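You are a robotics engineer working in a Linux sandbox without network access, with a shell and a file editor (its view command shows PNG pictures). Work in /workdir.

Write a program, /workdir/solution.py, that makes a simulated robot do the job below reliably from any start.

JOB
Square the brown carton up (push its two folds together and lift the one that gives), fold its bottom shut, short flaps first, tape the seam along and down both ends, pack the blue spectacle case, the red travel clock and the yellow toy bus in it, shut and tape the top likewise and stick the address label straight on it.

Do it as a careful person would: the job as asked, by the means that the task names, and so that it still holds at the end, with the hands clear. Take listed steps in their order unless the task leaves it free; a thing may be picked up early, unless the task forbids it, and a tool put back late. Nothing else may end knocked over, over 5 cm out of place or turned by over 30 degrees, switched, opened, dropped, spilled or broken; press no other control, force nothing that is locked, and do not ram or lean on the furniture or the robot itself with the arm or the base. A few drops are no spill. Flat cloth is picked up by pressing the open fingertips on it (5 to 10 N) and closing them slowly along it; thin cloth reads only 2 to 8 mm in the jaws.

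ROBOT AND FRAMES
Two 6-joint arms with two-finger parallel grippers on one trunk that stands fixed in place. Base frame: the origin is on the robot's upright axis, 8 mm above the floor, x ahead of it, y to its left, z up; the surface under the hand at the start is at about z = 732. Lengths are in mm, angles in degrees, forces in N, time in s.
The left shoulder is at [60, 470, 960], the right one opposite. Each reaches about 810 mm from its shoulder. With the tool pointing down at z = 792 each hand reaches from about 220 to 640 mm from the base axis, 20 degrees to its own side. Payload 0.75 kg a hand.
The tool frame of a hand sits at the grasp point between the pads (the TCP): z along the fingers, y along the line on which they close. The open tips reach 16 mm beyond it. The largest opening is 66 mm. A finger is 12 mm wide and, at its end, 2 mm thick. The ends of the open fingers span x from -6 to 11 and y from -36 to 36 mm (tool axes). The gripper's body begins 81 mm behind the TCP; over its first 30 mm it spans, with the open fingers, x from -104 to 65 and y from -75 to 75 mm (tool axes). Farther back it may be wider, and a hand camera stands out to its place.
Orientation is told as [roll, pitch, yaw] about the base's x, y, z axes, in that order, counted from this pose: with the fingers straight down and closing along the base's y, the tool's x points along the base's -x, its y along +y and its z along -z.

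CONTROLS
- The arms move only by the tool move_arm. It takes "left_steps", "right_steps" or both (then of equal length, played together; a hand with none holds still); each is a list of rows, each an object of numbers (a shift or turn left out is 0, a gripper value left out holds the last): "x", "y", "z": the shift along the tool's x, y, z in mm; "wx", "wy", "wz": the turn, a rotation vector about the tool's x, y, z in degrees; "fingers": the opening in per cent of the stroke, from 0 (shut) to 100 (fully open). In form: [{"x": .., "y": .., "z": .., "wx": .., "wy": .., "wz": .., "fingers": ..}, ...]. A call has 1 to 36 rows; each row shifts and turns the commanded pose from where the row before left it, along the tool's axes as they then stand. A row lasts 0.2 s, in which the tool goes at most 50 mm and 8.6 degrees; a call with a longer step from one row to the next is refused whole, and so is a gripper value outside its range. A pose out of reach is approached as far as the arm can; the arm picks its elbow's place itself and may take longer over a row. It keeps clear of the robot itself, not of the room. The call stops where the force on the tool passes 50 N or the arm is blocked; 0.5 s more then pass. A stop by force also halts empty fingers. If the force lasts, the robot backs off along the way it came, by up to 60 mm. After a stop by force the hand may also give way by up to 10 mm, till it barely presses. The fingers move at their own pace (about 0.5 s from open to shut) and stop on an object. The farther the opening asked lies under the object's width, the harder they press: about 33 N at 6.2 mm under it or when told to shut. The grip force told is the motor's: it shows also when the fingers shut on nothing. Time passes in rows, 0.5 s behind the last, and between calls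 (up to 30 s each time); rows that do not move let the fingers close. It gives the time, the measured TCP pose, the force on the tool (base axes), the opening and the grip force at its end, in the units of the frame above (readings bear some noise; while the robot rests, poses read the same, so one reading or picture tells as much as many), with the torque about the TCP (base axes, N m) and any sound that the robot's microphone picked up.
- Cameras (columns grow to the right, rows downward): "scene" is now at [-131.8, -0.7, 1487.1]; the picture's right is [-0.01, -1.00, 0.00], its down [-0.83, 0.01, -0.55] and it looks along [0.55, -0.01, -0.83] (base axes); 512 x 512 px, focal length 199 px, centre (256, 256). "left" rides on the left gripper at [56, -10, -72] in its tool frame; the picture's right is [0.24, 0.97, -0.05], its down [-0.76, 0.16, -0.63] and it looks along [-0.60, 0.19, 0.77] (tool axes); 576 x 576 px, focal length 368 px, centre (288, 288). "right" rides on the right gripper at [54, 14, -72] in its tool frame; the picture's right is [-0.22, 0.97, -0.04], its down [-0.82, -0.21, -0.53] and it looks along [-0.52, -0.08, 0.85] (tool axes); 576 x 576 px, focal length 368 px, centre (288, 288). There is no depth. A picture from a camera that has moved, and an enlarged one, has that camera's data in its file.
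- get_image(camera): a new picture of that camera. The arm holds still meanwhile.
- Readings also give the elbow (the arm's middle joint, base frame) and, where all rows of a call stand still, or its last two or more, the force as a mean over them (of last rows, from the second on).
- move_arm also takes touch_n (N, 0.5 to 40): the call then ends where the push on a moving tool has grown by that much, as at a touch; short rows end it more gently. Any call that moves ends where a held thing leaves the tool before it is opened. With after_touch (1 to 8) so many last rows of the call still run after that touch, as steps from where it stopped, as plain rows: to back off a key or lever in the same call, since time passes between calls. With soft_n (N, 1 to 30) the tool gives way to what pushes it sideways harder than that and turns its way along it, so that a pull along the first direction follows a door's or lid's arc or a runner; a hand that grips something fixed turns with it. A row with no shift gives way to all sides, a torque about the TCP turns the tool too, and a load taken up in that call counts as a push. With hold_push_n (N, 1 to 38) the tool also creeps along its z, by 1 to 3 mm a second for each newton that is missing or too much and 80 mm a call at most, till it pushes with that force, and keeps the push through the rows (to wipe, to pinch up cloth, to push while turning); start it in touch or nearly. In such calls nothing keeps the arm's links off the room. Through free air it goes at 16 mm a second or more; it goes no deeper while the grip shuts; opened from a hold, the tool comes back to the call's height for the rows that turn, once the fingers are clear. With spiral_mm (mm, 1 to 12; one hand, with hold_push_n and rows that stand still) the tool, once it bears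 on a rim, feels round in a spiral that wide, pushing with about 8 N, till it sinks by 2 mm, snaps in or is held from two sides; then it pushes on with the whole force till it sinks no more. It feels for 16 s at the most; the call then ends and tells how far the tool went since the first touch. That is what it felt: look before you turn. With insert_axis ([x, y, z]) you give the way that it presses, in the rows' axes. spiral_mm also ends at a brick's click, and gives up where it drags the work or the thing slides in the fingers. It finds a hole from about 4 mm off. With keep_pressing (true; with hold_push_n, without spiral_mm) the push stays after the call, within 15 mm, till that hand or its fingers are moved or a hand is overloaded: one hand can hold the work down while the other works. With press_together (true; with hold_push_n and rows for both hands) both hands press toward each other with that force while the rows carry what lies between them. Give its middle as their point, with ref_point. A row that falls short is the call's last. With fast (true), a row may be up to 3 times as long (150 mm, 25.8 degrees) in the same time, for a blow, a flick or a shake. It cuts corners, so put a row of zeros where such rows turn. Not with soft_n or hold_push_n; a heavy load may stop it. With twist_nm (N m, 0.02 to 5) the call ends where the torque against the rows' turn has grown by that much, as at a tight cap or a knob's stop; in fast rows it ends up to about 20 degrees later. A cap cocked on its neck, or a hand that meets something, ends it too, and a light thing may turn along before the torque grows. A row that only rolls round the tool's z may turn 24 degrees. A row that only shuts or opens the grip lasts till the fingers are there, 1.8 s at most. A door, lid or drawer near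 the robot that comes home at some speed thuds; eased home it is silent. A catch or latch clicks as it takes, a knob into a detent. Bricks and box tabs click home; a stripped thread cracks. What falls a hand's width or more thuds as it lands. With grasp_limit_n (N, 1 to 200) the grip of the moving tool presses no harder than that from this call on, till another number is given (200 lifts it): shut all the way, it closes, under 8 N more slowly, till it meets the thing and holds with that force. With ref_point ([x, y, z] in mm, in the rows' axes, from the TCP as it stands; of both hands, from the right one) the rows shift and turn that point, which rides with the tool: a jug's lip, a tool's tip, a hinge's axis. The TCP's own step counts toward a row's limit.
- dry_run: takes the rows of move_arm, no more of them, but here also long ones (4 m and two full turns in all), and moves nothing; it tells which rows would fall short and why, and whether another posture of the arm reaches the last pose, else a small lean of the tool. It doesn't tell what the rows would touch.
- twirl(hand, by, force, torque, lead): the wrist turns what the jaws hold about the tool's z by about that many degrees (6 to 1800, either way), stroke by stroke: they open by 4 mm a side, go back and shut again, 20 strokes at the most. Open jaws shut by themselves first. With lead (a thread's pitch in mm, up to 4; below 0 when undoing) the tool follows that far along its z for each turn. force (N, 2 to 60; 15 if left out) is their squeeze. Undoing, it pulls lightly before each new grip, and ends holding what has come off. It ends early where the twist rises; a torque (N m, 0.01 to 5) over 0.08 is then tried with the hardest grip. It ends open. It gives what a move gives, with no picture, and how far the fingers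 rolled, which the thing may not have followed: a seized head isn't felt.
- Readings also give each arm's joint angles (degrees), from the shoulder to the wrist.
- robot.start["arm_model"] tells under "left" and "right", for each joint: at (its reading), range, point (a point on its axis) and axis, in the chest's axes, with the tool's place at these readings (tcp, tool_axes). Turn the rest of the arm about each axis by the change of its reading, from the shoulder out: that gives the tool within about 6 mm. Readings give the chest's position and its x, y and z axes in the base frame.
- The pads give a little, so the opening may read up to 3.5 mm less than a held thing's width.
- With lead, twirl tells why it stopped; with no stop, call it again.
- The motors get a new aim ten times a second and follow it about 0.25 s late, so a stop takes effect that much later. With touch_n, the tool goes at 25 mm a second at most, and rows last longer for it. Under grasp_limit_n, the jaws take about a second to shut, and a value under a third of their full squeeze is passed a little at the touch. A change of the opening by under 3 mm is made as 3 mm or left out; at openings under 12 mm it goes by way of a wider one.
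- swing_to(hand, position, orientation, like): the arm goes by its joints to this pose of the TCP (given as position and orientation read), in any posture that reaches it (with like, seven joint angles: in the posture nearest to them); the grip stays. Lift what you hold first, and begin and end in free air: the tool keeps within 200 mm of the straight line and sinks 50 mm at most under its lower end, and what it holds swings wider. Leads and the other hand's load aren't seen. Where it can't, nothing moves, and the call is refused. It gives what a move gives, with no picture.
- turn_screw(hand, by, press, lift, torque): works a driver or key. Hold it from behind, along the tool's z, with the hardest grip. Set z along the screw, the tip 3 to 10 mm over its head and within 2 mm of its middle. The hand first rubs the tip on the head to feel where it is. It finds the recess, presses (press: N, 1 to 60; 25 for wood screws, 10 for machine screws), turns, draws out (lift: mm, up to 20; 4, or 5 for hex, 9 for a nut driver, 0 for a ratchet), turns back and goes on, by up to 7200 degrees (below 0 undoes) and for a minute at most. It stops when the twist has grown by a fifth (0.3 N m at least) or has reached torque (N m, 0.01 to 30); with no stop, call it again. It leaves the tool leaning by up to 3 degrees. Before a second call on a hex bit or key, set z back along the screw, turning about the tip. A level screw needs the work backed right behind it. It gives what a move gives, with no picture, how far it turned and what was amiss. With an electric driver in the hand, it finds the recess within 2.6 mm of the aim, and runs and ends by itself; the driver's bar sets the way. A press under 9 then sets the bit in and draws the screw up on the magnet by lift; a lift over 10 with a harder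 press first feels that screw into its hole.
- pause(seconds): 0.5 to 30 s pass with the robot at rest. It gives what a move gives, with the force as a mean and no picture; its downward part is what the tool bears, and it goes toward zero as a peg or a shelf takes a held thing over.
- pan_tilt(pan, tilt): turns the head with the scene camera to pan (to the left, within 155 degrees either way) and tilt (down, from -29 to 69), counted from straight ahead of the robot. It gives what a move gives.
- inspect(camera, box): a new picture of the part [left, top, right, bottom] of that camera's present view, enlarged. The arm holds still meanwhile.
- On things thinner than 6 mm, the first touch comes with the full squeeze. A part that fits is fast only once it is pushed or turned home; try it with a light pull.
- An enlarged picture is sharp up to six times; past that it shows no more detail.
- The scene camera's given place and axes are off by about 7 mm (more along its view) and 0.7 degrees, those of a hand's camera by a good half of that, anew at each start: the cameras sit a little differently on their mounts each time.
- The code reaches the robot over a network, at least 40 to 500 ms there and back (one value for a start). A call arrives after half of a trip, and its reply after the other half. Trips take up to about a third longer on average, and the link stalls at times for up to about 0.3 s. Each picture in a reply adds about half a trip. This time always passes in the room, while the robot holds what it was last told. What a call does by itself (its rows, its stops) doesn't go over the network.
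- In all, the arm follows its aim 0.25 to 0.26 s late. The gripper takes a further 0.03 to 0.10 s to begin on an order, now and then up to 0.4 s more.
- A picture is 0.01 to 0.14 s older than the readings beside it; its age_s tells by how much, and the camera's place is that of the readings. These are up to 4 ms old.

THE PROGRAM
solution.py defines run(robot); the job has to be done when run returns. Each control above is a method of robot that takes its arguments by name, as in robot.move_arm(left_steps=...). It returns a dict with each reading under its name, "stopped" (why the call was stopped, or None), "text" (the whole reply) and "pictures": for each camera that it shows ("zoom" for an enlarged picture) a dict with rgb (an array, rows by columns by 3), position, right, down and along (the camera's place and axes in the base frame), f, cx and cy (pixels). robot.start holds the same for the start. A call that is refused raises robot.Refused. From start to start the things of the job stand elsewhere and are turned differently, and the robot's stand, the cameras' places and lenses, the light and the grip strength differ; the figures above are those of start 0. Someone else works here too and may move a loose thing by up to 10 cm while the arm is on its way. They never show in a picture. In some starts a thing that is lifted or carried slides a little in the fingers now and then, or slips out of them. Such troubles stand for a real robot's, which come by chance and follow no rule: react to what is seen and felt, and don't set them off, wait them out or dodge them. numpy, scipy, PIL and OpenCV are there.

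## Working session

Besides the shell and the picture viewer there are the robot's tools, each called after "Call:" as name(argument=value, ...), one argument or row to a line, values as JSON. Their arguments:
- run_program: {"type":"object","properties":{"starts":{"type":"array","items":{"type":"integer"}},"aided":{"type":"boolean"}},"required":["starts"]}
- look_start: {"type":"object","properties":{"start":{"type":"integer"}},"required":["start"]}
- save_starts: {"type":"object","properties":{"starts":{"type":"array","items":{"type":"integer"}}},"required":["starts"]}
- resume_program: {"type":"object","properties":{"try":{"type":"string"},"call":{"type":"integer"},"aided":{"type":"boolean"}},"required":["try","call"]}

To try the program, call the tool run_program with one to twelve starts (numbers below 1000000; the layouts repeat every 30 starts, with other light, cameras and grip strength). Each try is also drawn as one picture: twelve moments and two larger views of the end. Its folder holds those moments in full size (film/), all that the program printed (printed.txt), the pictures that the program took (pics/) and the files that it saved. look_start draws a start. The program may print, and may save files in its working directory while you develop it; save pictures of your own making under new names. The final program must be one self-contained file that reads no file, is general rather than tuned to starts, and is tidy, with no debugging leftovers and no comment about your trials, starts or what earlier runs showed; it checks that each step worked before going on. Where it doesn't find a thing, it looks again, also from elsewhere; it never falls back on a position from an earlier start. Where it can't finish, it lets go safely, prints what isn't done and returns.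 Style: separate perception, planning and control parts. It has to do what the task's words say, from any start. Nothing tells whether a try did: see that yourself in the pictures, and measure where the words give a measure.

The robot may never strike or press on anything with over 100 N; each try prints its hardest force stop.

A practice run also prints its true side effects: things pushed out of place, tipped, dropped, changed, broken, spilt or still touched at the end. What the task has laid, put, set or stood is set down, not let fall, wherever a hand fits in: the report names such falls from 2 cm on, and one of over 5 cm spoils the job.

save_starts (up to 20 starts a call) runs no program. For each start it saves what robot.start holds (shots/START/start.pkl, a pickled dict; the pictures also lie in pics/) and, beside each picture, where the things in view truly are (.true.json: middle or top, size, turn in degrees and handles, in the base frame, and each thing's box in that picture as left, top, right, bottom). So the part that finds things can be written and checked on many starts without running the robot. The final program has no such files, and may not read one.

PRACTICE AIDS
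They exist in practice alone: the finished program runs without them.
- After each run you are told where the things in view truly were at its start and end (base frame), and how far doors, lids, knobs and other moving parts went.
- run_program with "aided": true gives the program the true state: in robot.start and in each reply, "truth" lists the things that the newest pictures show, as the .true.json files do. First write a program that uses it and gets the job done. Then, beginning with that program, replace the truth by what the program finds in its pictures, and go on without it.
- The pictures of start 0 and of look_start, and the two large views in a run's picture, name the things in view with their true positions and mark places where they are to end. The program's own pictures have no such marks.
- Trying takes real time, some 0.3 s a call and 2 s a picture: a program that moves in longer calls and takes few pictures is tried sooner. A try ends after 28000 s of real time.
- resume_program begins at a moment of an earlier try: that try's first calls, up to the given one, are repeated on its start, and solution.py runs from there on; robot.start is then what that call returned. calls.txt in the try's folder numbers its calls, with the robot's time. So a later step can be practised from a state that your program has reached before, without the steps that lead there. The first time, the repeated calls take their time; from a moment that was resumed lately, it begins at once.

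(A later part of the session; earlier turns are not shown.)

```bash
cd /workdir; for s in 8 20; do bash dev/s.sh 116_start$s | grep "PRINT\|==" | cut -c1-80 | tr '\n' ';'; echo; done; bash dev/s.sh 116_start8 shut_top | sed '/== tape_top/q' | cut -c1-130 | head -100; cat src/o_gun.py
```

```text
== get_ready done #58 t=93;PRINT Once more,since a fold has slipped off the fingertips.;PRINT Once more,since the folds do not give.;== square_up done #106 t=220;== stand_up done #140 t=309;PRINT Once more,since a thing is not where it was.;PRINT Once more,since a short flap did not go in.;== shut_bottom done #290 t=643;== tape_bottom done #335 t=772;== turn_over done #375 t=899;== spread_flaps done #390 t=944;== pack done #453 t=1069;PRINT Once more,since the long flaps do not stay in.;== shut_top done #540 t=1258;PRINT Once more,since the tape does not reach down the right end.;PRINT Once more,since the tape does not reach down the right end.;PRINT Once more,since the tape does not reach down the right end.;== tape_top done #722 t=1771;== stick_label done #753 t=1890;
== get_ready done #57 t=92;== square_up done #121 t=233;== stand_up done #140 t=295;PRINT Once more,since a short flap did not go in.;== shut_bottom done #260 t=594;PRINT Once more,since the right hand has missed or lost what it was to hold.;== tape_bottom done #320 t=757;== turn_over done #358 t=877;== spread_flaps done #372 t=920;PRINT Once more,since the left hand has missed or lost what it was to hold.;PRINT Once more,since the toy bus had to be pulled nearer.;PRINT Once more,since the toy bus had to be laid ready.;== pack done #480 t=1123;== shut_top done #544 t=1258;PRINT Once more,since the tape gun has turned in the jaws.;PRINT Once more,since the tape gun has turned in the jaws.;PRINT Once more,since the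 tape gun has turned in the jaws.;PRINT Once more,since the tape gun has turned in the jaws.;== tape_top done #653 t=1560;== stick_label done #684 t=1683;
## 116_start8
== shut_top done #540 t=1258
#541 t=1258 view look<look_for    
fits [np.float64(1.08),None,None,None]
found tape gun ([480,-645,763],-50,np.float64(1.08))
#543 t=1270 view is_gone<straddle    
there 0.35 126
#544 straddle R [438,-631,751] sf[4,-1,2] F[0,0,1] w54
#545 grasp R [438,-631,751] sf[3,-1,2] F[-2,0,1] w22
#546 take_gun R [441,-631,804] sf[0,-1,0] F[2,0,-6] w22
#548 t=1283 view look_at_gun<see_gun_seat [437,-37,786] -38 90
gun [8.4,-0.4,0,-0.8,15,-4.5] 0.99
#550 t=1291 view [437,-37,786] -38 90
  carton q=0.30 len=2110 [349,-149,789] yaw -38.4 corner 91.8 [45,87,54,92]
#552 hold_down L [352,-60,845] sf[5,-3,-2] F[-1,0,12] w65
#553 draw_tape R [536,-190,960] sf[1,-1,0] F[3,2,-4] w22
#554 !! move_arm  ['heard: rip,snap,rip']
#554 press_roller R [524,-181,976] sf[7,-5,2] F[4,-3,-6] w22
sunk 9 [7,-6,-2]
#555 !! move_arm  ['heard: snap,rip,snap,rip']
#555 press_roller R [522,-180,975] sf[7,-5,2] F[3,-4,-7] w23
sunk 9.1 [14,-11,-4]
#556 !! move_arm  ['heard: rip']
#556 press_roller R [523,-182,1006] sf[4,-1,1] F[4,-3,-7] w23
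sunk 2.3 [16,-13,-4]
#557 !! move_arm  ['heard: rip,rip,rip']
#557 press_roller R [466,-141,1037] sf[-1,6,-1] F[3,0,7] w22
sunk -4.8 [16,-13,-7]
#558 !! move_arm  ['heard: rip']
#558 press_roller R [428,-110,1037] sf[0,5,4] F[2,0,6] w22
sunk -0.1 [16,-13,-7]
#559 draw_tape L [353,-63,877] sf[4,0,-4] F[0,1,-2] w66
#561 hold_down L [398,-33,841] sf[10,-6,3] F[2,4,17] w0
#562 !! move_arm  ['heard: rip,rip,rip']
#562 press_roller R [353,-51,1040] sf[0,5,1] F[0,-2,6] w22
sunk -3.5 [17,-13,-5]
#563 !! move_arm  ['heard: rip,rip']
#563 press_roller R [274,11,1027] sf[0,6,4] F[0,-3,4] w22
sunk -0.6 [17,-14,0]
#564 !! move_arm  ['heard: rip,rip']
#564 press_roller R [209,69,942] sf[-11,8,-1] F[-4,3,-2] w22
sunk 14.5 [4,-4,-1]
#565 press_roller R [205,70,942] sf[-3,5,-1] F[-6,5,-2] w23
sunk 5.4 [0,0,-4]
#566 !! move_arm  ['heard: rip,snap,rip']
#566 press_roller R [202,70,918] sf[1,3,-2] F[-7,5,-1] w23
sunk 0.3 [0,0,-4]
#567 !! move_arm  ['heard: snap']
#567 cut_tape R [236,42,953] sf[4,2,-4] F[-5,7,-4] w23
#569 draw_tape R [557,-207,1057] sf[-2,2,0] F[-3,-1,-6] w22
#570 draw_tape L [404,-40,878] sf[3,1,-5] F[0,-1,-1] w0
#572 set_down R [436,-629,765] sf[-1,5,0] F[-2,0,0] w22
#573 set_down R [437,-629,761] sf[-1,5,-1] F[-2,0,0] w22
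#574 set_down R [437,-629,756] sf[-1,5,-1] F[-2,0,1] w22
#575 set_down R [437,-628,752] sf[-1,5,-2] F[-3,0,4] w22
#576 release R [437,-628,752] sf[-1,5,-2] F[0,0,5] w22
#577 release R [436,-627,749] sf[0,4,0] F[0,0,0] w54
#578 lay_gun R [434,-626,819] sf[2,2,4] F[0,0,-1] w54
#581 t=1378 view look<look_for    
fits [np.float64(1.1),None,None,None]
found tape gun ([482,-646,763],-53,np.float64(1.1))
#582 t=1378 view  [436,-35,786] -37 90
  carton q=0.37 len=1250 [349,-147,789] yaw -37.2 corner 91.5 [90,90,90,90]
#583 t=1378 view seam_is_taped<check_tape  [436,-35,786] -37 90
tape [49,62,82]
tape [109,178,218]
#585 hand view
tape [-2,150,181]
PRINT Once more,since the tape does not reach down the right end.
#587 t=1393 view look<look_for  [436,-35,786] -37 90
fits [np.float64(1.09),None,None,None]
found tape gun ([481,-647,763],-51,np.float64(1.09))
#589 t=1402 view is_gone<straddle  [436,-35,786] -37 90
there 0.42 113
#590 straddle R [439,-633,751] sf[3,0,3] F[-1,0,1] w54
#591 grasp R [442,-632,751] sf[0,-1,3] F[-3,1,3] w22
#592 take_gun R [445,-633,803] sf[-3,-1,0] F[1,0,-5] w22
#594 t=1414 view look_at_gun<see_gun_seat [436,-35,786] -37 90
gun [9.6,0,0,-0.8,15,-3] 0.96
#596 t=1422 view [436,-35,786] -37 90
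  carton q=0.33 len=1015 [349,-147,789] yaw -37.4 corner 91.5 [90,90,90,90]
#598 hold_down L [350,-57,843] sf[6,-5,1] F[-2,2,13] w66
#599 draw_tape R [537,-185,963] sf[1,-1,-1] F[3,2,-3] w22
#600 !! move_arm  ['heard: rip,snap,rip']
#600 press_roller R [528,-178,977] sf[4,-3,2] F[4,-3,-7] w22
sunk 4.5 [4,-3,-1]
#601 !! move_arm  ['heard: snap,rip,snap,rip']
#601 press_roller R [525,-176,978] sf[5,-4,0] F[5,-3,-7] w23
sunk 6.1 [8,-6,-2]
#602 !! move_arm  ['heard: rip']
#602 press_roller R [527,-179,1007] sf[2,0,1] F[4,-3,-7] w23
sunk -0 [8,-6,-2]
#603 !! move_arm  ['heard: rip,rip,rip']
#603 press_roller R [469,-137,1035] sf[-1,5,2] F[3,0,6] w22
sunk -2 [9,-6,-3]
#604 !! move_arm  ['heard: rip']
#604 press_roller R [430,-108,1036] sf[-1,5,3] F[3,2,5] w22
sunk -0.7 [9,-6,-4]
#605 draw_tape L [352,-62,877] sf[3,0,-4] F[0,0,-1] w66
#608 hold_down L [400,-32,840] sf[6,-5,3] F[-1,5,16] w0
# ======================================================================================
# The job
# ======================================================================================

class GunHandling(Worker):
    """Taking the tape gun in the right hand, and putting it back."""

    gun_home, gun_is_out = None, False      # where the gun belongs, and whether it has been taken from there
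    gun_taken = gun_seat = None             # the tool's pose in the gun's frame: as taken, and as last seen or felt

    def gun_is_home(self):
        gun, home = self.scene.things[GUN], self.gun_home
        return home and norm(gun.middle - home.middle) < 28 and gun.pose.gap(home.pose)[1] < 16

    def take_gun(self, grasp):
        gun = self.scene.things[GUN]
        self.straddle('right', GUN, gun_way(gun, grasp)[0], min(gun.kind.handle_width + 28, WIDEST))
        self.grasp('right', GUN, gun_load(grasp), gun.kind.handle_width)
        if not (self.gun_is_out or self.gun_is_home()):
            self.gun_home = gun
        self.gun_is_out, self.gun_taken, self.gun_seat = True, grasp, grasp
        self.shift({'right': 50 * UP}, step=20)
        self.check_hold('right')

    def lay_gun(self, goal):
        tool, *away = gun_way(goal, self.gun_taken)
        self.travel('right', tool.shifted(50 * UP))
        self.set_down('right', tool, 11)
        self.release('right', min(self.arms['right'].width + 32, WIDEST))
        self.scene.things[GUN] = goal
        self.rig.move(step=15, right=away)

    def move_gun(self, plan):
        """Lay the gun elsewhere by a plan. If there is none, slide it to where it can be grasped."""
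        if plan:
            grasp, goal = plan.option
            self.take_gun(grasp)
            return self.lay_gun(goal)
        pull = plan_gun_pull(self.scene, self.scene.things[GUN])
        if not pull:
            raise Trouble('the tape gun is out of reach')
        moved, way = pull.option
        self.drag({'right': way})
        self.scene.things[GUN] = moved

    def find_gun(self):
        """Find the gun. If it has fallen on another side than its plate, turn it back by one side."""
        self.park('left')
        scene, gun = self.scene, self.find(GUN)
        if gun.kind is GUN:
            return gun
        way = plan_toppling(scene, gun).option
        if way:
            self.travel('right', way[0], 0)
            self.rig.move(step=8, touch_n=15, right=way)
            scene.things[GUN] = toppled(gun)
        else:
            kind = GUN_TIPPED if gun.kind is GUN_ON_FACE else gun.kind
            self.move_gun(plan_gun_rest(scene, carrying_grasps(scene, gun), kind,
                                        lambda moved: plan_toppling(scene, moved).slack))
        raise Mishap('the tape gun had to be turned over')

    @persistent
    def lay_gun_aside(self, spot):
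        """Have the gun lie well away from a spot, till it is needed."""
        def slack(gun):
            return Blocks(gun.boxes()).gaps(spot[None]).min() / 50 - 2.8

        gun = self.find_gun()
        if not self.gun_is_out or slack(gun) < -0.4:
            self.move_gun(plan_gun_rest(self.scene, carrying_grasps(self.scene, gun), GUN, slack))
            self.find_gun()

    def see_gun_seat(self):
        arm = self.arms['right']
        gun = self.scene.look_at_gun(arm.pose @ gun_grasp().inverse())
        if gun:
            self.gun_seat = gun.inverse() @ arm.pose
            arm.load = gun_load(self.gun_seat)
        return gun

    @persistent
    def wield_gun(self):
        """Hold the gun upright beside the carton and see how it sits in the jaws."""
        scene, was_held = self.scene, 'right' in self.held
        if not was_held:
            gun = self.find_gun()
            plan = plan_gun_grasp(scene, gun)
            if not plan:
                grasps = carrying_grasps(scene, gun)
                self.move_gun(plan_gun_rest(scene, grasps, GUN, lambda moved: gun_slack(scene, moved, gun_grasp()))
                              or plan_gun_rest(scene, grasps))
                raise Mishap('the tape gun had to be laid ready')
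            self.take_gun(plan.option)
            self.pass_halt()
        self.travel('right', BESIDE_RIGHT_END.goal(scene.carton, self.gun_seat).pose)
        seen = self.from_elsewhere(self.see_gun_seat)
        slid = self.gun_seat.gap(self.gun_taken)[0] > (12 if was_held else 22)
        drooped = taping_slack(scene.carton, scene.boxes(), self.gun_seat) <= 0
        if not seen or slid or drooped:
            scene.gun_droops |= drooped
            self.put_gun_down()
            raise Mishap('the tape gun has turned in the jaws')

    def pass_halt(self):
        halt = plan_gun_halt(self.scene, self.gun_seat)
        if halt:
            self.travel('right', halt.option)

    def put_gun_down(self):
        if 'right' in self.held:
            grasps = [self.gun_taken]
            plan = plan_gun_move(self.scene, grasps, self.gun_home) or plan_gun_rest(self.scene, grasps)
            if not plan:
                raise Trouble('there is no place for the tape gun')
            self.pass_halt()
            self.lay_gun(plan.option[1])

    @persistent
    def put_gun_back(self):
        self.put_gun_down()
        scene, gun = self.scene, self.find_gun()
        if not self.gun_is_home():
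            grasps, homing = (carrying_grasps(scene, each) for each in (gun, self.gun_home))
            self.move_gun(plan_gun_move(scene, grasps, self.gun_home)
                          or plan_gun_rest(scene, grasps, GUN, lambda moved: plan_gun_move(scene, homing, moved).slack)
                          or plan_gun_rest(scene, grasps))
            raise Mishap('the tape gun was not at its place')
        self.gun_is_out = False
```

```bash
cd /workdir; python3 dev/mont.py 5 380 runs/116_start8/p*hand.png; bash dev/s.sh 116_start8 shut_top | sed '/== tape_top/q' | grep -A9 "draw_tape R \[5[0-9]*,-1[0-9]*,9" | cut -c1-100 | tail -22;  bash dev/s.sh 116_start20 shut_top | sed '/== tape_top/q' | grep "^gun\|PRINT\|site\|carton q"
```

```text
--
#646 draw_tape R [543,-185,955] sf[0,-2,-1] F[4,2,-5] w22
#647 !! move_arm  ['heard: rip,snap,rip']
#647 press_roller R [532,-176,970] sf[5,-6,2] F[4,-2,-6] w22
sunk 7.2 [6,-4,-1]
#648 !! move_arm  ['heard: snap,rip,snap,rip']
#648 press_roller R [529,-174,969] sf[5,-7,2] F[4,-2,-6] w23
sunk 8.6 [13,-9,-3]
#649 !! move_arm  ['heard: rip']
#649 press_roller R [530,-175,1000] sf[2,-3,1] F[5,-3,-7] w23
sunk 2.2 [15,-11,-4]
--
#692 draw_tape R [551,-182,959] sf[-1,0,-2] F[4,2,-4] w22
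#693 !! move_arm  ['heard: rip,snap,rip']
#693 press_roller R [540,-173,973] sf[4,-4,0] F[4,-3,-7] w22
sunk 6.3 [5,-3,-1]
#694 !! move_arm  ['heard: snap,rip,snap,rip']
#694 press_roller R [537,-171,973] sf[6,-6,1] F[4,-3,-6] w23
sunk 8.2 [12,-8,-3]
#695 !! move_arm  ['heard: rip']
#695 press_roller R [538,-172,1003] sf[2,-3,0] F[4,-3,-7] w23
sunk 1.7 [13,-9,-3]
gun [5,0.3,2,-0.3,16.5,-2] 1.08
PRINT Once more,since the tape gun has turned in the jaws.
gun [12.6,-0.1,1.6,0.3,14.4,-1.4] 1.06
PRINT Once more,since the tape gun has turned in the jaws.
gun [7,0,2,0,16.5,-1] 1.08
PRINT Once more,since the tape gun has turned in the jaws.
gun [3.6,0.4,2,-0.4,16.5,-2.5] 1.08
PRINT Once more,since the tape gun has turned in the jaws.
gun [5.6,0.8,2.4,0.3,10.5,-1.5] 1.07
  carton q=0.31 len=2218 [365,-137,802] yaw -49.3 corner 90.5 [42,89,55,93]
gun [6.6,-1,5,-0.4,12.8,-3.5] 0.99
  carton q=0.38 len=1268 [363,-137,802] yaw -49.8 corner 90.5 [90,90,90,90]
```

View /workdir/tmp/m.png

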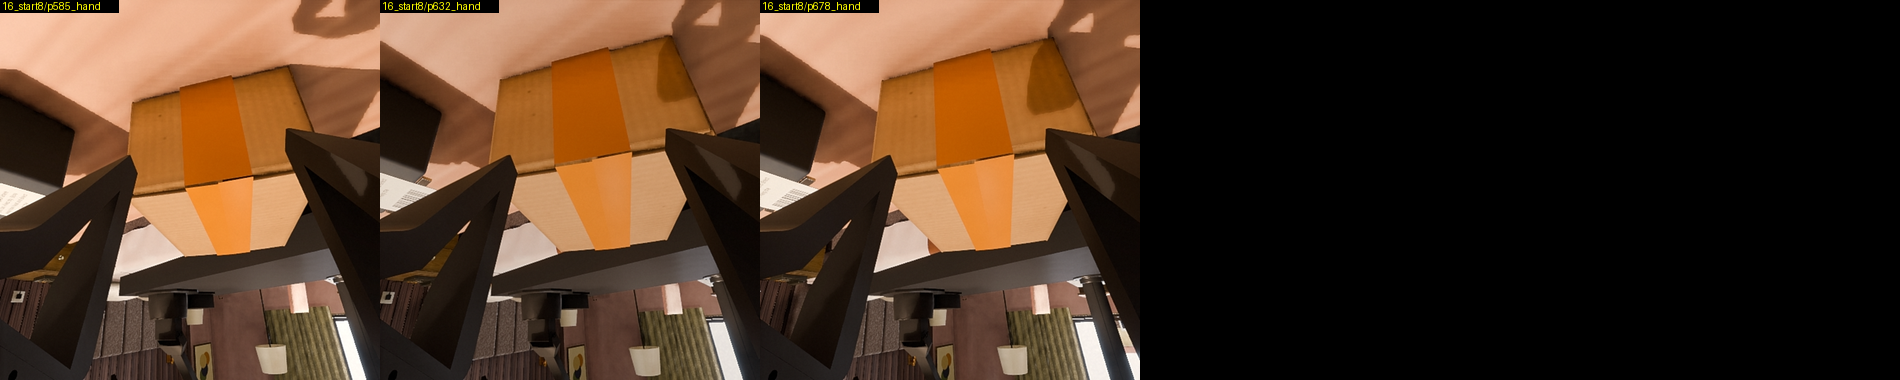

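```bash
cd /workdir/dev; grep -n "def load_pic" -A12 lib.py; cat > ../tmp/t.py <<'E'
import sys; sys.path.insert(0,'/workdir/dev')
from cp import *
for f in sorted(glob.glob('/workdir/runs/11[26]_*/p*hand.png')):
    run=f.split('/')[-2]; n=int(f.split('/')[-1][1:].split('_')[0])
    j=load_job(run,n-1); p=load_pic(f[:-4]+'.pkl')
    p=p[0] if isinstance(p,tuple) else p
    c=j.scene.carton
    if not c or not c.shut: continue
    k=tape_contrast(p,c,[END],range(-70,9))
    print(run[:3]+run[9:].rjust(3),str(n).rjust(4),''.join('#' if v>0.15 else '+' if v>0.07 else '.' for v in k[:24])+'|'+''.join('#' if v>0.15 else '+' if v>0.07 else '.' for v in k[24:67])+'|'+''.join('#' if v>0.15 else '+' if v>0.07 else '.' for v in k[67:]))
E
OMP_NUM_THREADS=1 python3 ../tmp/t.py; head -20 ../src/a_geom.py
```

```text
18:def load_pic(path,errors=None):
19-    d=pickle.load(open(path[:-4]+'.pkl','rb')); p=Picture(np.array(Image.open(path[:-4]+'.png')),Pose(*d['cam']),d['f'],d['c'])
20-    if errors is not None: p=p.corrected(errors)
21-    p.hidden=np.zeros(p.rgb.shape[:2],bool) if d['hidden'] is None else np.unpackbits(d['hidden']).reshape(p.rgb.shape[:2])>0; p.d=d
22-    return p
23-def f0(v): return np.round(np.asarray(v, float)).astype(int).tolist()
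24-def crop(p,c,half,n=400,im=None):
25-    u=p.project(c); h=half*p.scale(vec(*c)); M=np.array([[n/2/h,0,n/2-u[0]*n/2/h],[0,n/2/h,n/2-u[1]*n/2/h]]); return cv2.warpAffine(p.rgb if im is None else im,M,(n,n),flags=cv2.INTER_CUBIC)
26-def layout(s):
27-    from maps import tr
28-    T=tr(s%30)
29-    for f in glob.glob(f'/workdir/runs/047_start{s%30}/p00[6-9]*.pkl'): T.update(pickle.load(open(f,'rb'))['truth'])
30-    return T
112  1  304 .........###############|###########################################|###+#..+####
112 15  288 ..............+#########|###########################################|############
112 17  184 ................########|###########################################|############
112 17  426 ########################|###########################################|############
112 18  230 .............###########|###########################################|############
112 18  483 ########################|###########################################|#######.####
112 20  279 ..............++########|###+.......................................|............
112 20  281 +++.....................|..................+...+...++...............|............
112 20  283 ........................|....................+......................|.......++...
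112 20  285 ........................|...........................................|............
112 27  235 .....###################|###########################################|############
112 27  477 ########################|###########################################|+###########
112 29  272 .......+################|###########################################|############
112 29  521 ########################|###########################################|##...#######
112  5 1187 ########################|###########################################|############
116 10  441 ............+###########|###########################################|#######..###
116 10  668 ########################|###########################################|#####+..####
116 11  327 ...........+############|###########################################|############
116 11  562 ########################|###########################################|############
116 15  371 ########################|###########################################|############
116 15  819 ########################|###########################################|############
116 20  320 .....###################|###########################################|############
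116 20  653 ########################|###########################################|############
116 21  344 ............+###########|###########################################|############
116 21  596 ########################|###########################################|############
116 25  333 .......#################|###########################################|############
116 25  586 ########################|###########################################|############
116 29  593 ########################|###########################################|#.#+########
116  6  266 ########################|###########################################|############
116  8  585 ########################|##########################################.|.###########
116  8  632 ########################|########################################..#|..##########
116  8  678 ########################|########################################+.#|.+##########
"""Make up a flat carton, tape its bottom, pack three things, tape its top and label it.

The file has five parts: geometry, the robot's model, perception, planning and control.
The steps of the job come last. Lengths are in mm, angles in degrees, forces in N.
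"""
import contextlib
import copy
import functools
import itertools
import re
from collections import namedtuple

import cv2
import numpy as np
from scipy.optimize import least_squares
from scipy.spatial.transform import Rotation

# ======================================================================================
# Geometry
# ======================================================================================
```

```bash
cd /workdir && cat > tmp/e.py <<'E'
import sys; sys.path.insert(0,'/workdir/dev')
from sub import *
sub('g_','([-END], range(-50, -3)), ([END], range(-46, -3))','([-END], range(-50, -8)), ([END], range(-46, -10))')
between('o_','        drooped = taping_slack','    def pass_halt','''        if not seen or slid:
            self.put_gun_down()
            raise Mishap('the tape gun has slid in the jaws')

''')
sub('r_','''        self.wield_gun()
''','''        self.wield_gun()
        if taping_slack(carton, scene.boxes(), self.gun_seat) <= 0:
            scene.gun_droops = True
            self.put_gun_down()
            raise Mishap('the tape gun droops too far')
''')
E
python3 tmp/e.py; python3 build.py :
```

```text
(no output)
```

Call:
run_program(
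  starts=[1,5,6,16,15,56,30,32,33,52,34,37],
  aided=true,
)

```text
start 1: the program ran to its end; ended at 1482 s after 608 calls; force stops 0; side effects: none; picture: runs/125_start1/film.png
truly, at the start (base frame, mm): brown carton middle [354.0, -271.0, 740.0], turned -58.0 degrees; blue spectacle case middle [379.0, 180.0, 756.0], turned -50.0 degrees; brown carton inside top [316.0, -294.0, 812.0], turned -58.0 degrees; red travel clock middle [481.0, 92.0, 751.0], turned -58.0 degrees; yellow toy bus middle [360.0, -28.0, 757.0], turned -12.0 degrees; address label middle [475.0, -39.0, 814.0], turned -88.0 degrees; brown carton front bottom flap middle [281.0, -317.0, 740.0], turned to 0.0 degrees (shut 90.0, open 0.0); brown carton left bottom flap middle [265.0, -285.0, 747.0], turned to 0.0 degrees (shut 90.0, open 0.0); brown carton left wall middle [335.0, -241.0, 747.0], turned to 2.0 degrees (shut 90.0, open 0.0); brown carton back bottom flap middle [355.0, -435.0, 749.0], turned to 0.0 degrees (shut 90.0, open 0.0); label feeder middle [501.0, -38.0, 776.0], turned -88.0 degrees; brown carton back wall middle [428.0, -389.0, 749.0], turned to 178.0 degrees (shut 90.0, open 0.0); brown carton left top flap middle [405.0, -197.0, 747.0], turned to 0.0 degrees (shut 90.0, open 0.0); brown carton front top flap middle [427.0, -225.0, 740.0], turned to 0.0 degrees (shut 90.0, open 0.0); brown carton back top flap middle [501.0, -344.0, 749.0], turned to 0.0 degrees (shut 90.0, open 0.0); red tape gun middle [395.0, -605.0, 767.0], turned 20.0 degrees
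truly, at the end (base frame, mm): brown carton middle [395.0, -101.0, 791.0], turned -40.0 degrees; red travel clock middle [365.0, -176.0, 794.0], turned -41.0 degrees; yellow toy bus middle [341.0, -193.0, 762.0], turned -39.0 degrees; address label middle [358.0, -140.0, 843.0], turned -129.0 degrees; red tape gun middle [395.0, -598.0, 767.0], turned 29.0 degrees
truly, parts that move: brown carton front bottom flap turns from 90 (shut) to 0 (open) degrees: 0 at the start, -0.6 to 90.3 on the way, 90 at the end; brown carton left bottom flap turns from 90 (shut) to 0 (open) degrees: 0 at the start, 0 to 163.1 on the way, 89.7 at the end; brown carton left wall turns from 90 (shut) to 0 (open) degrees: 2 at the start, 2 to 135 on the way, 89 at the end; brown carton back bottom flap turns from 90 (shut) to 0 (open) degrees: 0 at the start, -24.9 to 90.3 on the way, 90 at the end; brown carton back wall turns from 90 (shut) to 0 (open) degrees: 178 at the start, 45 to 178 on the way, 91 at the end; brown carton left top flap turns from 90 (shut) to 0 (open) degrees: 0 at the start, 0 to 167.2 on the way, 90 at the end; brown carton front top flap turns from 90 (shut) to 0 (open) degrees: 0 at the start, -78.8 to 90.3 on the way, 90.2 at the end; brown carton back top flap turns from 90 (shut) to 0 (open) degrees: 0 at the start, -67.7 to 90.3 on the way, 90.2 at the end
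Once more, since the right hand has missed or lost what it was to hold.
Once more, since the right hand has missed or lost what it was to hold.
Once more, since the right hand has missed or lost what it was to hold.
Once more, since the tape gun was not at its place.
Once more, since the spectacle case had to be laid ready.

start 5: the program ran to its end; ended at 1291 s after 522 calls; force stops 0; side effects: none; picture: runs/125_start5/film.png
truly, at the start (base frame, mm): brown carton middle [360.0, -204.0, 747.0], turned -89.0 degrees; blue spectacle case middle [367.0, 181.0, 764.0], turned -167.0 degrees; brown carton inside top [315.0, -205.0, 819.0], turned -89.0 degrees; red travel clock middle [522.0, 252.0, 758.0], turned -119.0 degrees; yellow toy bus middle [310.0, -5.0, 764.0], turned 15.0 degrees; address label middle [515.0, -9.0, 821.0], turned -69.0 degrees; brown carton left top flap middle [442.0, -168.0, 754.0], turned to 0.0 degrees (shut 90.0, open 0.0); brown carton front top flap middle [446.0, -203.0, 747.0], turned to 0.0 degrees (shut 90.0, open 0.0); brown carton left wall middle [359.0, -169.0, 754.0], turned to 2.0 degrees (shut 90.0, open 0.0); brown carton back wall middle [362.0, -344.0, 756.0], turned to 178.0 degrees (shut 90.0, open 0.0); brown carton back top flap middle [448.0, -343.0, 756.0], turned to 0.0 degrees (shut 90.0, open 0.0); brown carton left bottom flap middle [277.0, -170.0, 754.0], turned to 0.0 degrees (shut 90.0, open 0.0); brown carton front bottom flap middle [274.0, -205.0, 747.0], turned to 0.0 degrees (shut 90.0, open 0.0); brown carton back bottom flap middle [276.0, -345.0, 756.0], turned to 0.0 degrees (shut 90.0, open 0.0); label feeder middle [539.0, 1.0, 783.0], turned -69.0 degrees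; parcel leaflet middle [719.0, -317.0, 878.0], turned -85.0 degrees
truly, at the end (base frame, mm): brown carton middle [439.0, -222.0, 867.0], turned -25.0 degrees; blue spectacle case middle [367.0, 181.0, 764.0], turned -167.0 degrees; brown carton inside top [469.0, -156.0, 912.0], turned -25.0 degrees; red travel clock middle [522.0, 252.0, 758.0], turned -119.0 degrees; yellow toy bus middle [385.0, 300.0, 764.0], turned -9.0 degrees; address label middle [517.0, 4.0, 821.0], turned -62.0 degrees; red tape gun middle [427.0, -521.0, 775.0], turned 39.0 degrees; brown carton front top flap middle [439.0, -221.0, 781.0], turned to 0.5 degrees (shut 90.0, open 0.0); brown carton front bottom flap middle [454.0, -189.0, 918.0], turned to 90.2 degrees (shut 90.0, open 0.0); parcel leaflet middle [719.0, -317.0, 878.0], turned -85.0 degrees; brown carton left bottom flap middle [405.0, -128.0, 914.0], turned to 90.0 degrees (shut 90.0, open 0.0); brown carton left wall middle [373.0, -112.0, 867.0], turned to 88.6 degrees (shut 90.0, open 0.0)
truly, parts that move: brown carton left top flap turns from 90 (shut) to 0 (open) degrees: 0 at the start, 0 to 0 on the way, -0 at the end; brown carton front top flap turns from 90 (shut) to 0 (open) degrees: 0 at the start, -0.2 to 1.3 on the way, 0.5 at the end; brown carton left wall turns from 90 (shut) to 0 (open) degrees: 2 at the start, 2 to 135 on the way, 88.6 at the end; brown carton back wall turns from 90 (shut) to 0 (open) degrees: 178 at the start, 45 to 178 on the way, 91.4 at the end; brown carton back top flap turns from 90 (shut) to 0 (open) degrees: 0 at the start, -3.9 to 5.9 on the way, 0.1 at the end; brown carton left bottom flap turns from 90 (shut) to 0 (open) degrees: 0 at the start, 0 to 163.2 on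 the way, 90 at the end; brown carton front bottom flap turns from 90 (shut) to 0 (open) degrees: 0 at the start, -1.4 to 90.3 on the way, 90.2 at the end; brown carton back bottom flap turns from 90 (shut) to 0 (open) degrees: 0 at the start, -14.8 to 90.3 on the way, 90.3 at the end
Once more, since a short flap did not go in.
Once more, since the long flaps do not stay in.
Once more, since the long flaps do not stay in.
Once more, since the roller has left its way.
Once more, since the roller has left its way.
Once more, since the tape gun had to be laid ready.
Once more, since the tape gun had to be laid ready.
Once more, since the tape gun had to be laid ready.
Once more, since the tape gun had to be laid ready.
Once more, since the tape gun had to be laid ready.
Once more, since the tape gun had to be laid ready.
Once more, since the tape gun had to be laid ready.
Once more, since the tape gun had to be laid ready.
Once more, since the tape gun had to be laid ready.
Once more, since the tape gun had to be laid ready.
Once more, since the tape gun had to be laid ready.
FAILED tape_bottom #522 Trouble('the tape gun had to be laid ready')

start 6: the program ran to its end; ended at 574 s after 208 calls; force stops 0; side effects: none; picture: runs/125_start6/film.png
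truly, at the start (base frame, mm): brown carton middle [453.0, -69.0, 736.0], turned -77.0 degrees; blue spectacle case middle [570.0, 219.0, 751.0], turned 59.0 degrees; brown carton inside top [409.0, -79.0, 807.0], turned -77.0 degrees; red travel clock middle [398.0, 332.0, 747.0], turned -32.0 degrees; yellow toy bus middle [454.0, 198.0, 753.0], turned -152.0 degrees; address label middle [596.0, 51.0, 809.0], turned -87.0 degrees; brown carton left bottom flap middle [364.0, -53.0, 742.0], turned to 0.0 degrees (shut 90.0, open 0.0); brown carton front bottom flap middle [368.0, -88.0, 736.0], turned to 0.0 degrees (shut 90.0, open 0.0); brown carton left wall middle [445.0, -35.0, 742.0], turned to 2.0 degrees (shut 90.0, open 0.0); brown carton back bottom flap middle [399.0, -225.0, 744.0], turned to 0.0 degrees (shut 90.0, open 0.0); brown carton back wall middle [483.0, -206.0, 744.0], turned to 178.0 degrees (shut 90.0, open 0.0); brown carton left top flap middle [525.0, -17.0, 742.0], turned to 0.0 degrees (shut 90.0, open 0.0); brown carton front top flap middle [537.0, -50.0, 736.0], turned to 0.0 degrees (shut 90.0, open 0.0); brown carton back top flap middle [568.0, -187.0, 744.0], turned to 0.0 degrees (shut 90.0, open 0.0); label feeder middle [622.0, 53.0, 771.0], turned -87.0 degrees
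truly, at the end (base frame, mm): brown carton middle [404.0, -181.0, 855.0], turned -36.0 degrees; blue spectacle case middle [570.0, 219.0, 751.0], turned 59.0 degrees; brown carton inside top [445.0, -123.0, 900.0], turned -36.0 degrees; red travel clock middle [398.0, 332.0, 747.0], turned -32.0 degrees; yellow toy bus middle [454.0, 198.0, 753.0], turned -152.0 degrees; address label middle [596.0, 51.0, 809.0], turned -87.0 degrees
truly, parts that move: brown carton left bottom flap turns from 90 (shut) to 0 (open) degrees: 0 at the start, 0 to 160.5 on the way, 90 at the end; brown carton front bottom flap turns from 90 (shut) to 0 (open) degrees: 0 at the start, -3.7 to 90.3 on the way, 90.3 at the end; brown carton left wall turns from 90 (shut) to 0 (open) degrees: 2 at the start, 2 to 135 on the way, 88.9 at the end; brown carton back bottom flap turns from 90 (shut) to 0 (open) degrees: 0 at the start, -13.9 to 90.4 on the way, 90.3 at the end; brown carton back wall turns from 90 (shut) to 0 (open) degrees: 178 at the start, 45 to 178 on the way, 91.1 at the end; brown carton left top flap turns from 90 (shut) to 0 (open) degrees: 0 at the start, 0 to 0.1 on the way, 0.1 at the end; brown carton front top flap turns from 90 (shut) to 0 (open) degrees: 0 at the start, -2 to 3 on the way, 1.5 at the end; brown carton back top flap turns from 90 (shut) to 0 (open) degrees: 0 at the start, -0.8 to 3.9 on the way, 0.6 at the end
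Once more, since a fold has slipped off the fingertips.
Once more, since the right hand has missed or lost what it was to hold.
FAILED tape_bottom #208 Trouble('the tape gun is out of reach')

start 16: the program ran to its end; ended at 2362 s after 828 calls; force stops 0; side effects: wj carton back bottom is still touched; wj gun is still touched; picture: runs/125_start16/film.png
truly, at the start (base frame, mm): blue spectacle case middle [420.0, 277.0, 755.0], turned 136.0 degrees; brown carton inside top [452.0, -94.0, 809.0], turned -108.0 degrees; red travel clock middle [675.0, 154.0, 748.0], turned -87.0 degrees; yellow toy bus middle [395.0, 106.0, 757.0], turned 22.0 degrees; address label middle [541.0, 84.0, 811.0], turned -94.0 degrees; brown carton back bottom flap middle [368.0, -213.0, 746.0], turned to 0.0 degrees (shut 90.0, open 0.0); brown carton front bottom flap middle [413.0, -80.0, 737.0], turned to 0.0 degrees (shut 90.0, open 0.0); brown carton left bottom flap middle [428.0, -48.0, 744.0], turned to 0.0 degrees (shut 90.0, open 0.0); brown carton back wall middle [450.0, -240.0, 746.0], turned to 178.0 degrees (shut 90.0, open 0.0); brown carton left wall middle [506.0, -74.0, 744.0], turned to 2.0 degrees (shut 90.0, open 0.0); label feeder middle [567.0, 82.0, 773.0], turned -94.0 degrees; brown carton back top flap middle [532.0, -268.0, 746.0], turned to 0.0 degrees (shut 90.0, open 0.0); brown carton front top flap middle [577.0, -135.0, 737.0], turned to 0.0 degrees (shut 90.0, open 0.0); brown carton left top flap middle [584.0, -101.0, 744.0], turned to 0.0 degrees (shut 90.0, open 0.0)
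truly, at the end (base frame, mm): brown carton middle [340.0, -137.0, 857.0], turned -28.0 degrees; blue spectacle case middle [420.0, 277.0, 755.0], turned 136.0 degrees; brown carton inside top [375.0, -74.0, 902.0], turned -28.0 degrees; red travel clock middle [364.0, 193.0, 748.0], turned -88.0 degrees; yellow toy bus middle [458.0, 349.0, 757.0], turned -52.0 degrees; address label middle [541.0, 84.0, 811.0], turned -94.0 degrees; brown carton left bottom flap middle [314.0, -42.0, 904.0], turned to 90.0 degrees (shut 90.0, open 0.0); red tape gun middle [201.0, 56.0, 1020.0], turned -40.0 degrees; brown carton back bottom flap middle [397.0, -45.0, 908.0], turned to 90.3 degrees (shut 90.0, open 0.0); brown carton left wall middle [283.0, -24.0, 857.0], turned to 87.4 degrees (shut 90.0, open 0.0); brown carton back wall middle [414.0, -13.0, 857.0], turned to 92.6 degrees (shut 90.0, open 0.0); brown carton front bottom flap middle [357.0, -105.0, 908.0], turned to 90.1 degrees (shut 90.0, open 0.0); brown carton right bottom flap middle [441.0, -107.0, 904.0], turned to 90.0 degrees (shut 90.0, open 0.0); brown carton left top flap middle [283.0, -24.0, 775.0], turned to 0.1 degrees (shut 90.0, open 0.0); brown carton right wall middle [471.0, -126.0, 857.0], turned to 87.4 degrees (shut 90.0, open 0.0); brown carton front top flap middle [341.0, -137.0, 771.0], turned to 0.2 degrees (shut 90.0, open 0.0)
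truly, parts that move: brown carton back bottom flap turns from 90 (shut) to 0 (open) degrees: 0 at the start, -16.4 to 90.3 on the way, 90.3 at the end; brown carton front bottom flap turns from 90 (shut) to 0 (open) degrees: 0 at the start, 0 to 90.3 on the way, 90.1 at the end; brown carton left bottom flap turns from 90 (shut) to 0 (open) degrees: 0 at the start, 0 to 161.2 on the way, 90 at the end; brown carton back wall turns from 90 (shut) to 0 (open) degrees: 178 at the start, 45 to 178 on the way, 92.6 at the end; brown carton left wall turns from 90 (shut) to 0 (open) degrees: 2 at the start, 2 to 135 on the way, 87.4 at the end; brown carton back top flap turns from 90 (shut) to 0 (open) degrees: 0 at the start, -0.9 to 1.6 on the way, 0.1 at the end; brown carton front top flap turns from 90 (shut) to 0 (open) degrees: 0 at the start, -0.8 to 2.6 on the way, 0.2 at the end; brown carton left top flap turns from 90 (shut) to 0 (open) degrees: 0 at the start, 0 to 0.1 on the way, 0.1 at the end
Once more, since the travel clock had to be pulled nearer.
Once more, since the roller has left its way.
Once more, since the tape gun has slid in the jaws.
Once more, since the roller has left its way.
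Once more, since the roller has left its way.
Once more, since the roller has left its way.
Once more, since the roller has left its way.
Once more, since the roller has left its way.
Once more, since the roller has left its way.
Once more, since the roller has left its way.
Once more, since the roller has left its way.
Once more, since the roller has left its way.
Once more, since the right hand has missed or lost what it was to hold.
Once more, since the tape gun had to be turned over.
Once more, since the right hand has missed or lost what it was to hold.
Once more, since the tape gun had to be laid ready.
Once more, since the tape gun had to be laid ready.
Once more, since a thing is not where it was.
FAILED tape_bottom #828 Trouble('the roller has left its way')

start 15: the program ran to its end; ended at 411 s after 224 calls; force stops 0; side effects: none; picture: runs/125_start15/film.png
truly, at the start (base frame, mm): blue spectacle case middle [322.0, -76.0, 764.0], turned -120.0 degrees; brown carton inside top [233.0, -404.0, 820.0], turned -111.0 degrees; red travel clock middle [584.0, 41.0, 761.0], turned -32.0 degrees; yellow toy bus middle [463.0, -9.0, 766.0], turned 85.0 degrees; address label middle [534.0, -173.0, 822.0], turned -110.0 degrees; brown carton left top flap middle [364.0, -416.0, 755.0], turned to 0.0 degrees (shut 90.0, open 0.0); brown carton front top flap middle [356.0, -451.0, 748.0], turned to 0.0 degrees (shut 90.0, open 0.0); brown carton left wall middle [287.0, -387.0, 755.0], turned to 2.0 degrees (shut 90.0, open 0.0); brown carton left bottom flap middle [210.0, -358.0, 755.0], turned to 0.0 degrees (shut 90.0, open 0.0); brown carton back top flap middle [306.0, -581.0, 757.0], turned to 0.0 degrees (shut 90.0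, open 0.0); brown carton back wall middle [225.0, -551.0, 757.0], turned to 178.0 degrees (shut 90.0, open 0.0); parcel leaflet middle [680.0, -509.0, 879.0], turned -102.0 degrees; label feeder middle [559.0, -182.0, 784.0], turned -110.0 degrees; red tape gun middle [280.0, -753.0, 776.0], turned -47.0 degrees
truly, at the end (base frame, mm): brown carton middle [275.0, -249.0, 748.0], turned -130.0 degrees; blue spectacle case middle [410.0, 175.0, 764.0], turned 165.0 degrees; brown carton inside top [241.0, -220.0, 820.0], turned -130.0 degrees; red travel clock middle [584.0, 41.0, 761.0], turned -32.0 degrees; yellow toy bus middle [463.0, -9.0, 766.0], turned 85.0 degrees; address label middle [534.0, -173.0, 822.0], turned -110.0 degrees; brown carton front top flap middle [340.0, -305.0, 748.0], turned to 0.0 degrees (shut 90.0, open 0.0); brown carton left top flap middle [360.0, -275.0, 755.0], turned to 0.0 degrees (shut 90.0, open 0.0); brown carton left wall middle [297.0, -222.0, 755.0], turned to 2.0 degrees (shut 90.0, open 0.0); brown carton back top flap middle [250.0, -411.0, 757.0], turned to 0.0 degrees (shut 90.0, open 0.0); brown carton back wall middle [184.0, -355.0, 757.0], turned to 178.0 degrees (shut 90.0, open 0.0); brown carton left bottom flap middle [235.0, -168.0, 755.0], turned to 0.0 degrees (shut 90.0, open 0.0); brown carton front bottom flap middle [209.0, -193.0, 748.0], turned to 0.0 degrees (shut 90.0, open 0.0); label feeder middle [559.0, -182.0, 784.0], turned -110.0 degrees; parcel leaflet middle [680.0, -509.0, 879.0], turned -102.0 degrees
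truly, parts that move: brown carton left top flap turns from 90 (shut) to 0 (open) degrees: 0 at the start, 0 to 0 on the way, 0 at the end; brown carton front top flap turns from 90 (shut) to 0 (open) degrees: 0 at the start, 0 to 0 on the way, 0 at the end; brown carton left wall turns from 90 (shut) to 0 (open) degrees: 2 at the start, 2 to 2 on the way, 2 at the end; brown carton left bottom flap turns from 90 (shut) to 0 (open) degrees: 0 at the start, 0 to 0 on the way, 0 at the end; brown carton back top flap turns from 90 (shut) to 0 (open) degrees: 0 at the start, 0 to 0 on the way, 0 at the end; brown carton back wall turns from 90 (shut) to 0 (open) degrees: 178 at the start, 178 to 178 on the way, 178 at the end; brown carton front bottom flap turns from 90 (shut) to 0 (open) degrees: 0 at the start, 0 to 0 on the way, 0 at the end
FAILED square_up #224 Trouble('the flat carton is out of reach')

start 56: the program ran to its end; ended at 1277 s after 509 calls; force stops 0; side effects: none; picture: runs/125_start56/film.png
truly, at the start (base frame, mm): blue spectacle case middle [282.0, 84.0, 749.0], turned -99.0 degrees; brown carton inside top [221.0, -133.0, 804.0], turned -81.0 degrees; red travel clock middle [422.0, 226.0, 744.0], turned -112.0 degrees; yellow toy bus middle [293.0, 232.0, 752.0], turned -72.0 degrees; address label middle [414.0, 60.0, 806.0], turned -98.0 degrees; label feeder middle [440.0, 56.0, 768.0], turned -98.0 degrees; brown carton left top flap middle [341.0, -80.0, 739.0], turned to 0.0 degrees (shut 90.0, open 0.0); brown carton front top flap middle [350.0, -114.0, 733.0], turned to 0.0 degrees (shut 90.0, open 0.0); brown carton left wall middle [260.0, -92.0, 739.0], turned to 2.0 degrees (shut 90.0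, open 0.0); brown carton back top flap middle [372.0, -252.0, 741.0], turned to 0.0 degrees (shut 90.0, open 0.0); brown carton back wall middle [286.0, -265.0, 741.0], turned to 178.0 degrees (shut 90.0, open 0.0); brown carton back bottom flap middle [201.0, -278.0, 741.0], turned to 0.0 degrees (shut 90.0, open 0.0); parcel leaflet middle [699.0, -172.0, 863.0], turned -83.0 degrees; red tape gun middle [417.0, -477.0, 760.0], turned 50.0 degrees
truly, at the end (base frame, mm): brown carton middle [411.0, -57.0, 783.0], turned -40.0 degrees; red travel clock middle [371.0, -123.0, 790.0], turned -44.0 degrees; address label middle [375.0, -97.0, 836.0], turned -130.0 degrees; red tape gun middle [421.0, -474.0, 760.0], turned 46.0 degrees
truly, parts that move: brown carton left top flap turns from 90 (shut) to 0 (open) degrees: 0 at the start, 0 to 165.6 on the way, 93.4 at the end; brown carton front top flap turns from 90 (shut) to 0 (open) degrees: 0 at the start, -73.7 to 90.5 on the way, 90.3 at the end; brown carton left wall turns from 90 (shut) to 0 (open) degrees: 2 at the start, 2 to 135 on the way, 88.6 at the end; brown carton back top flap turns from 90 (shut) to 0 (open) degrees: 0 at the start, -70.4 to 90.3 on the way, 90.1 at the end; brown carton back wall turns from 90 (shut) to 0 (open) degrees: 178 at the start, 45 to 178 on the way, 91.4 at the end; brown carton back bottom flap turns from 90 (shut) to 0 (open) degrees: 0 at the start, -18.1 to 90.4 on the way, 90 at the end; brown carton left bottom flap turns from 90 (shut) to 0 (open) degrees: 0 at the start, 0 to 159.5 on the way, 89.7 at the end; brown carton front bottom flap turns from 90 (shut) to 0 (open) degrees: 0.1 at the start, -0.1 to 90.4 on the way, 90 at the end

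start 30: the program ran to its end; ended at 1888 s after 682 calls; force stops 0; side effects: none; picture: runs/125_start30/film.png
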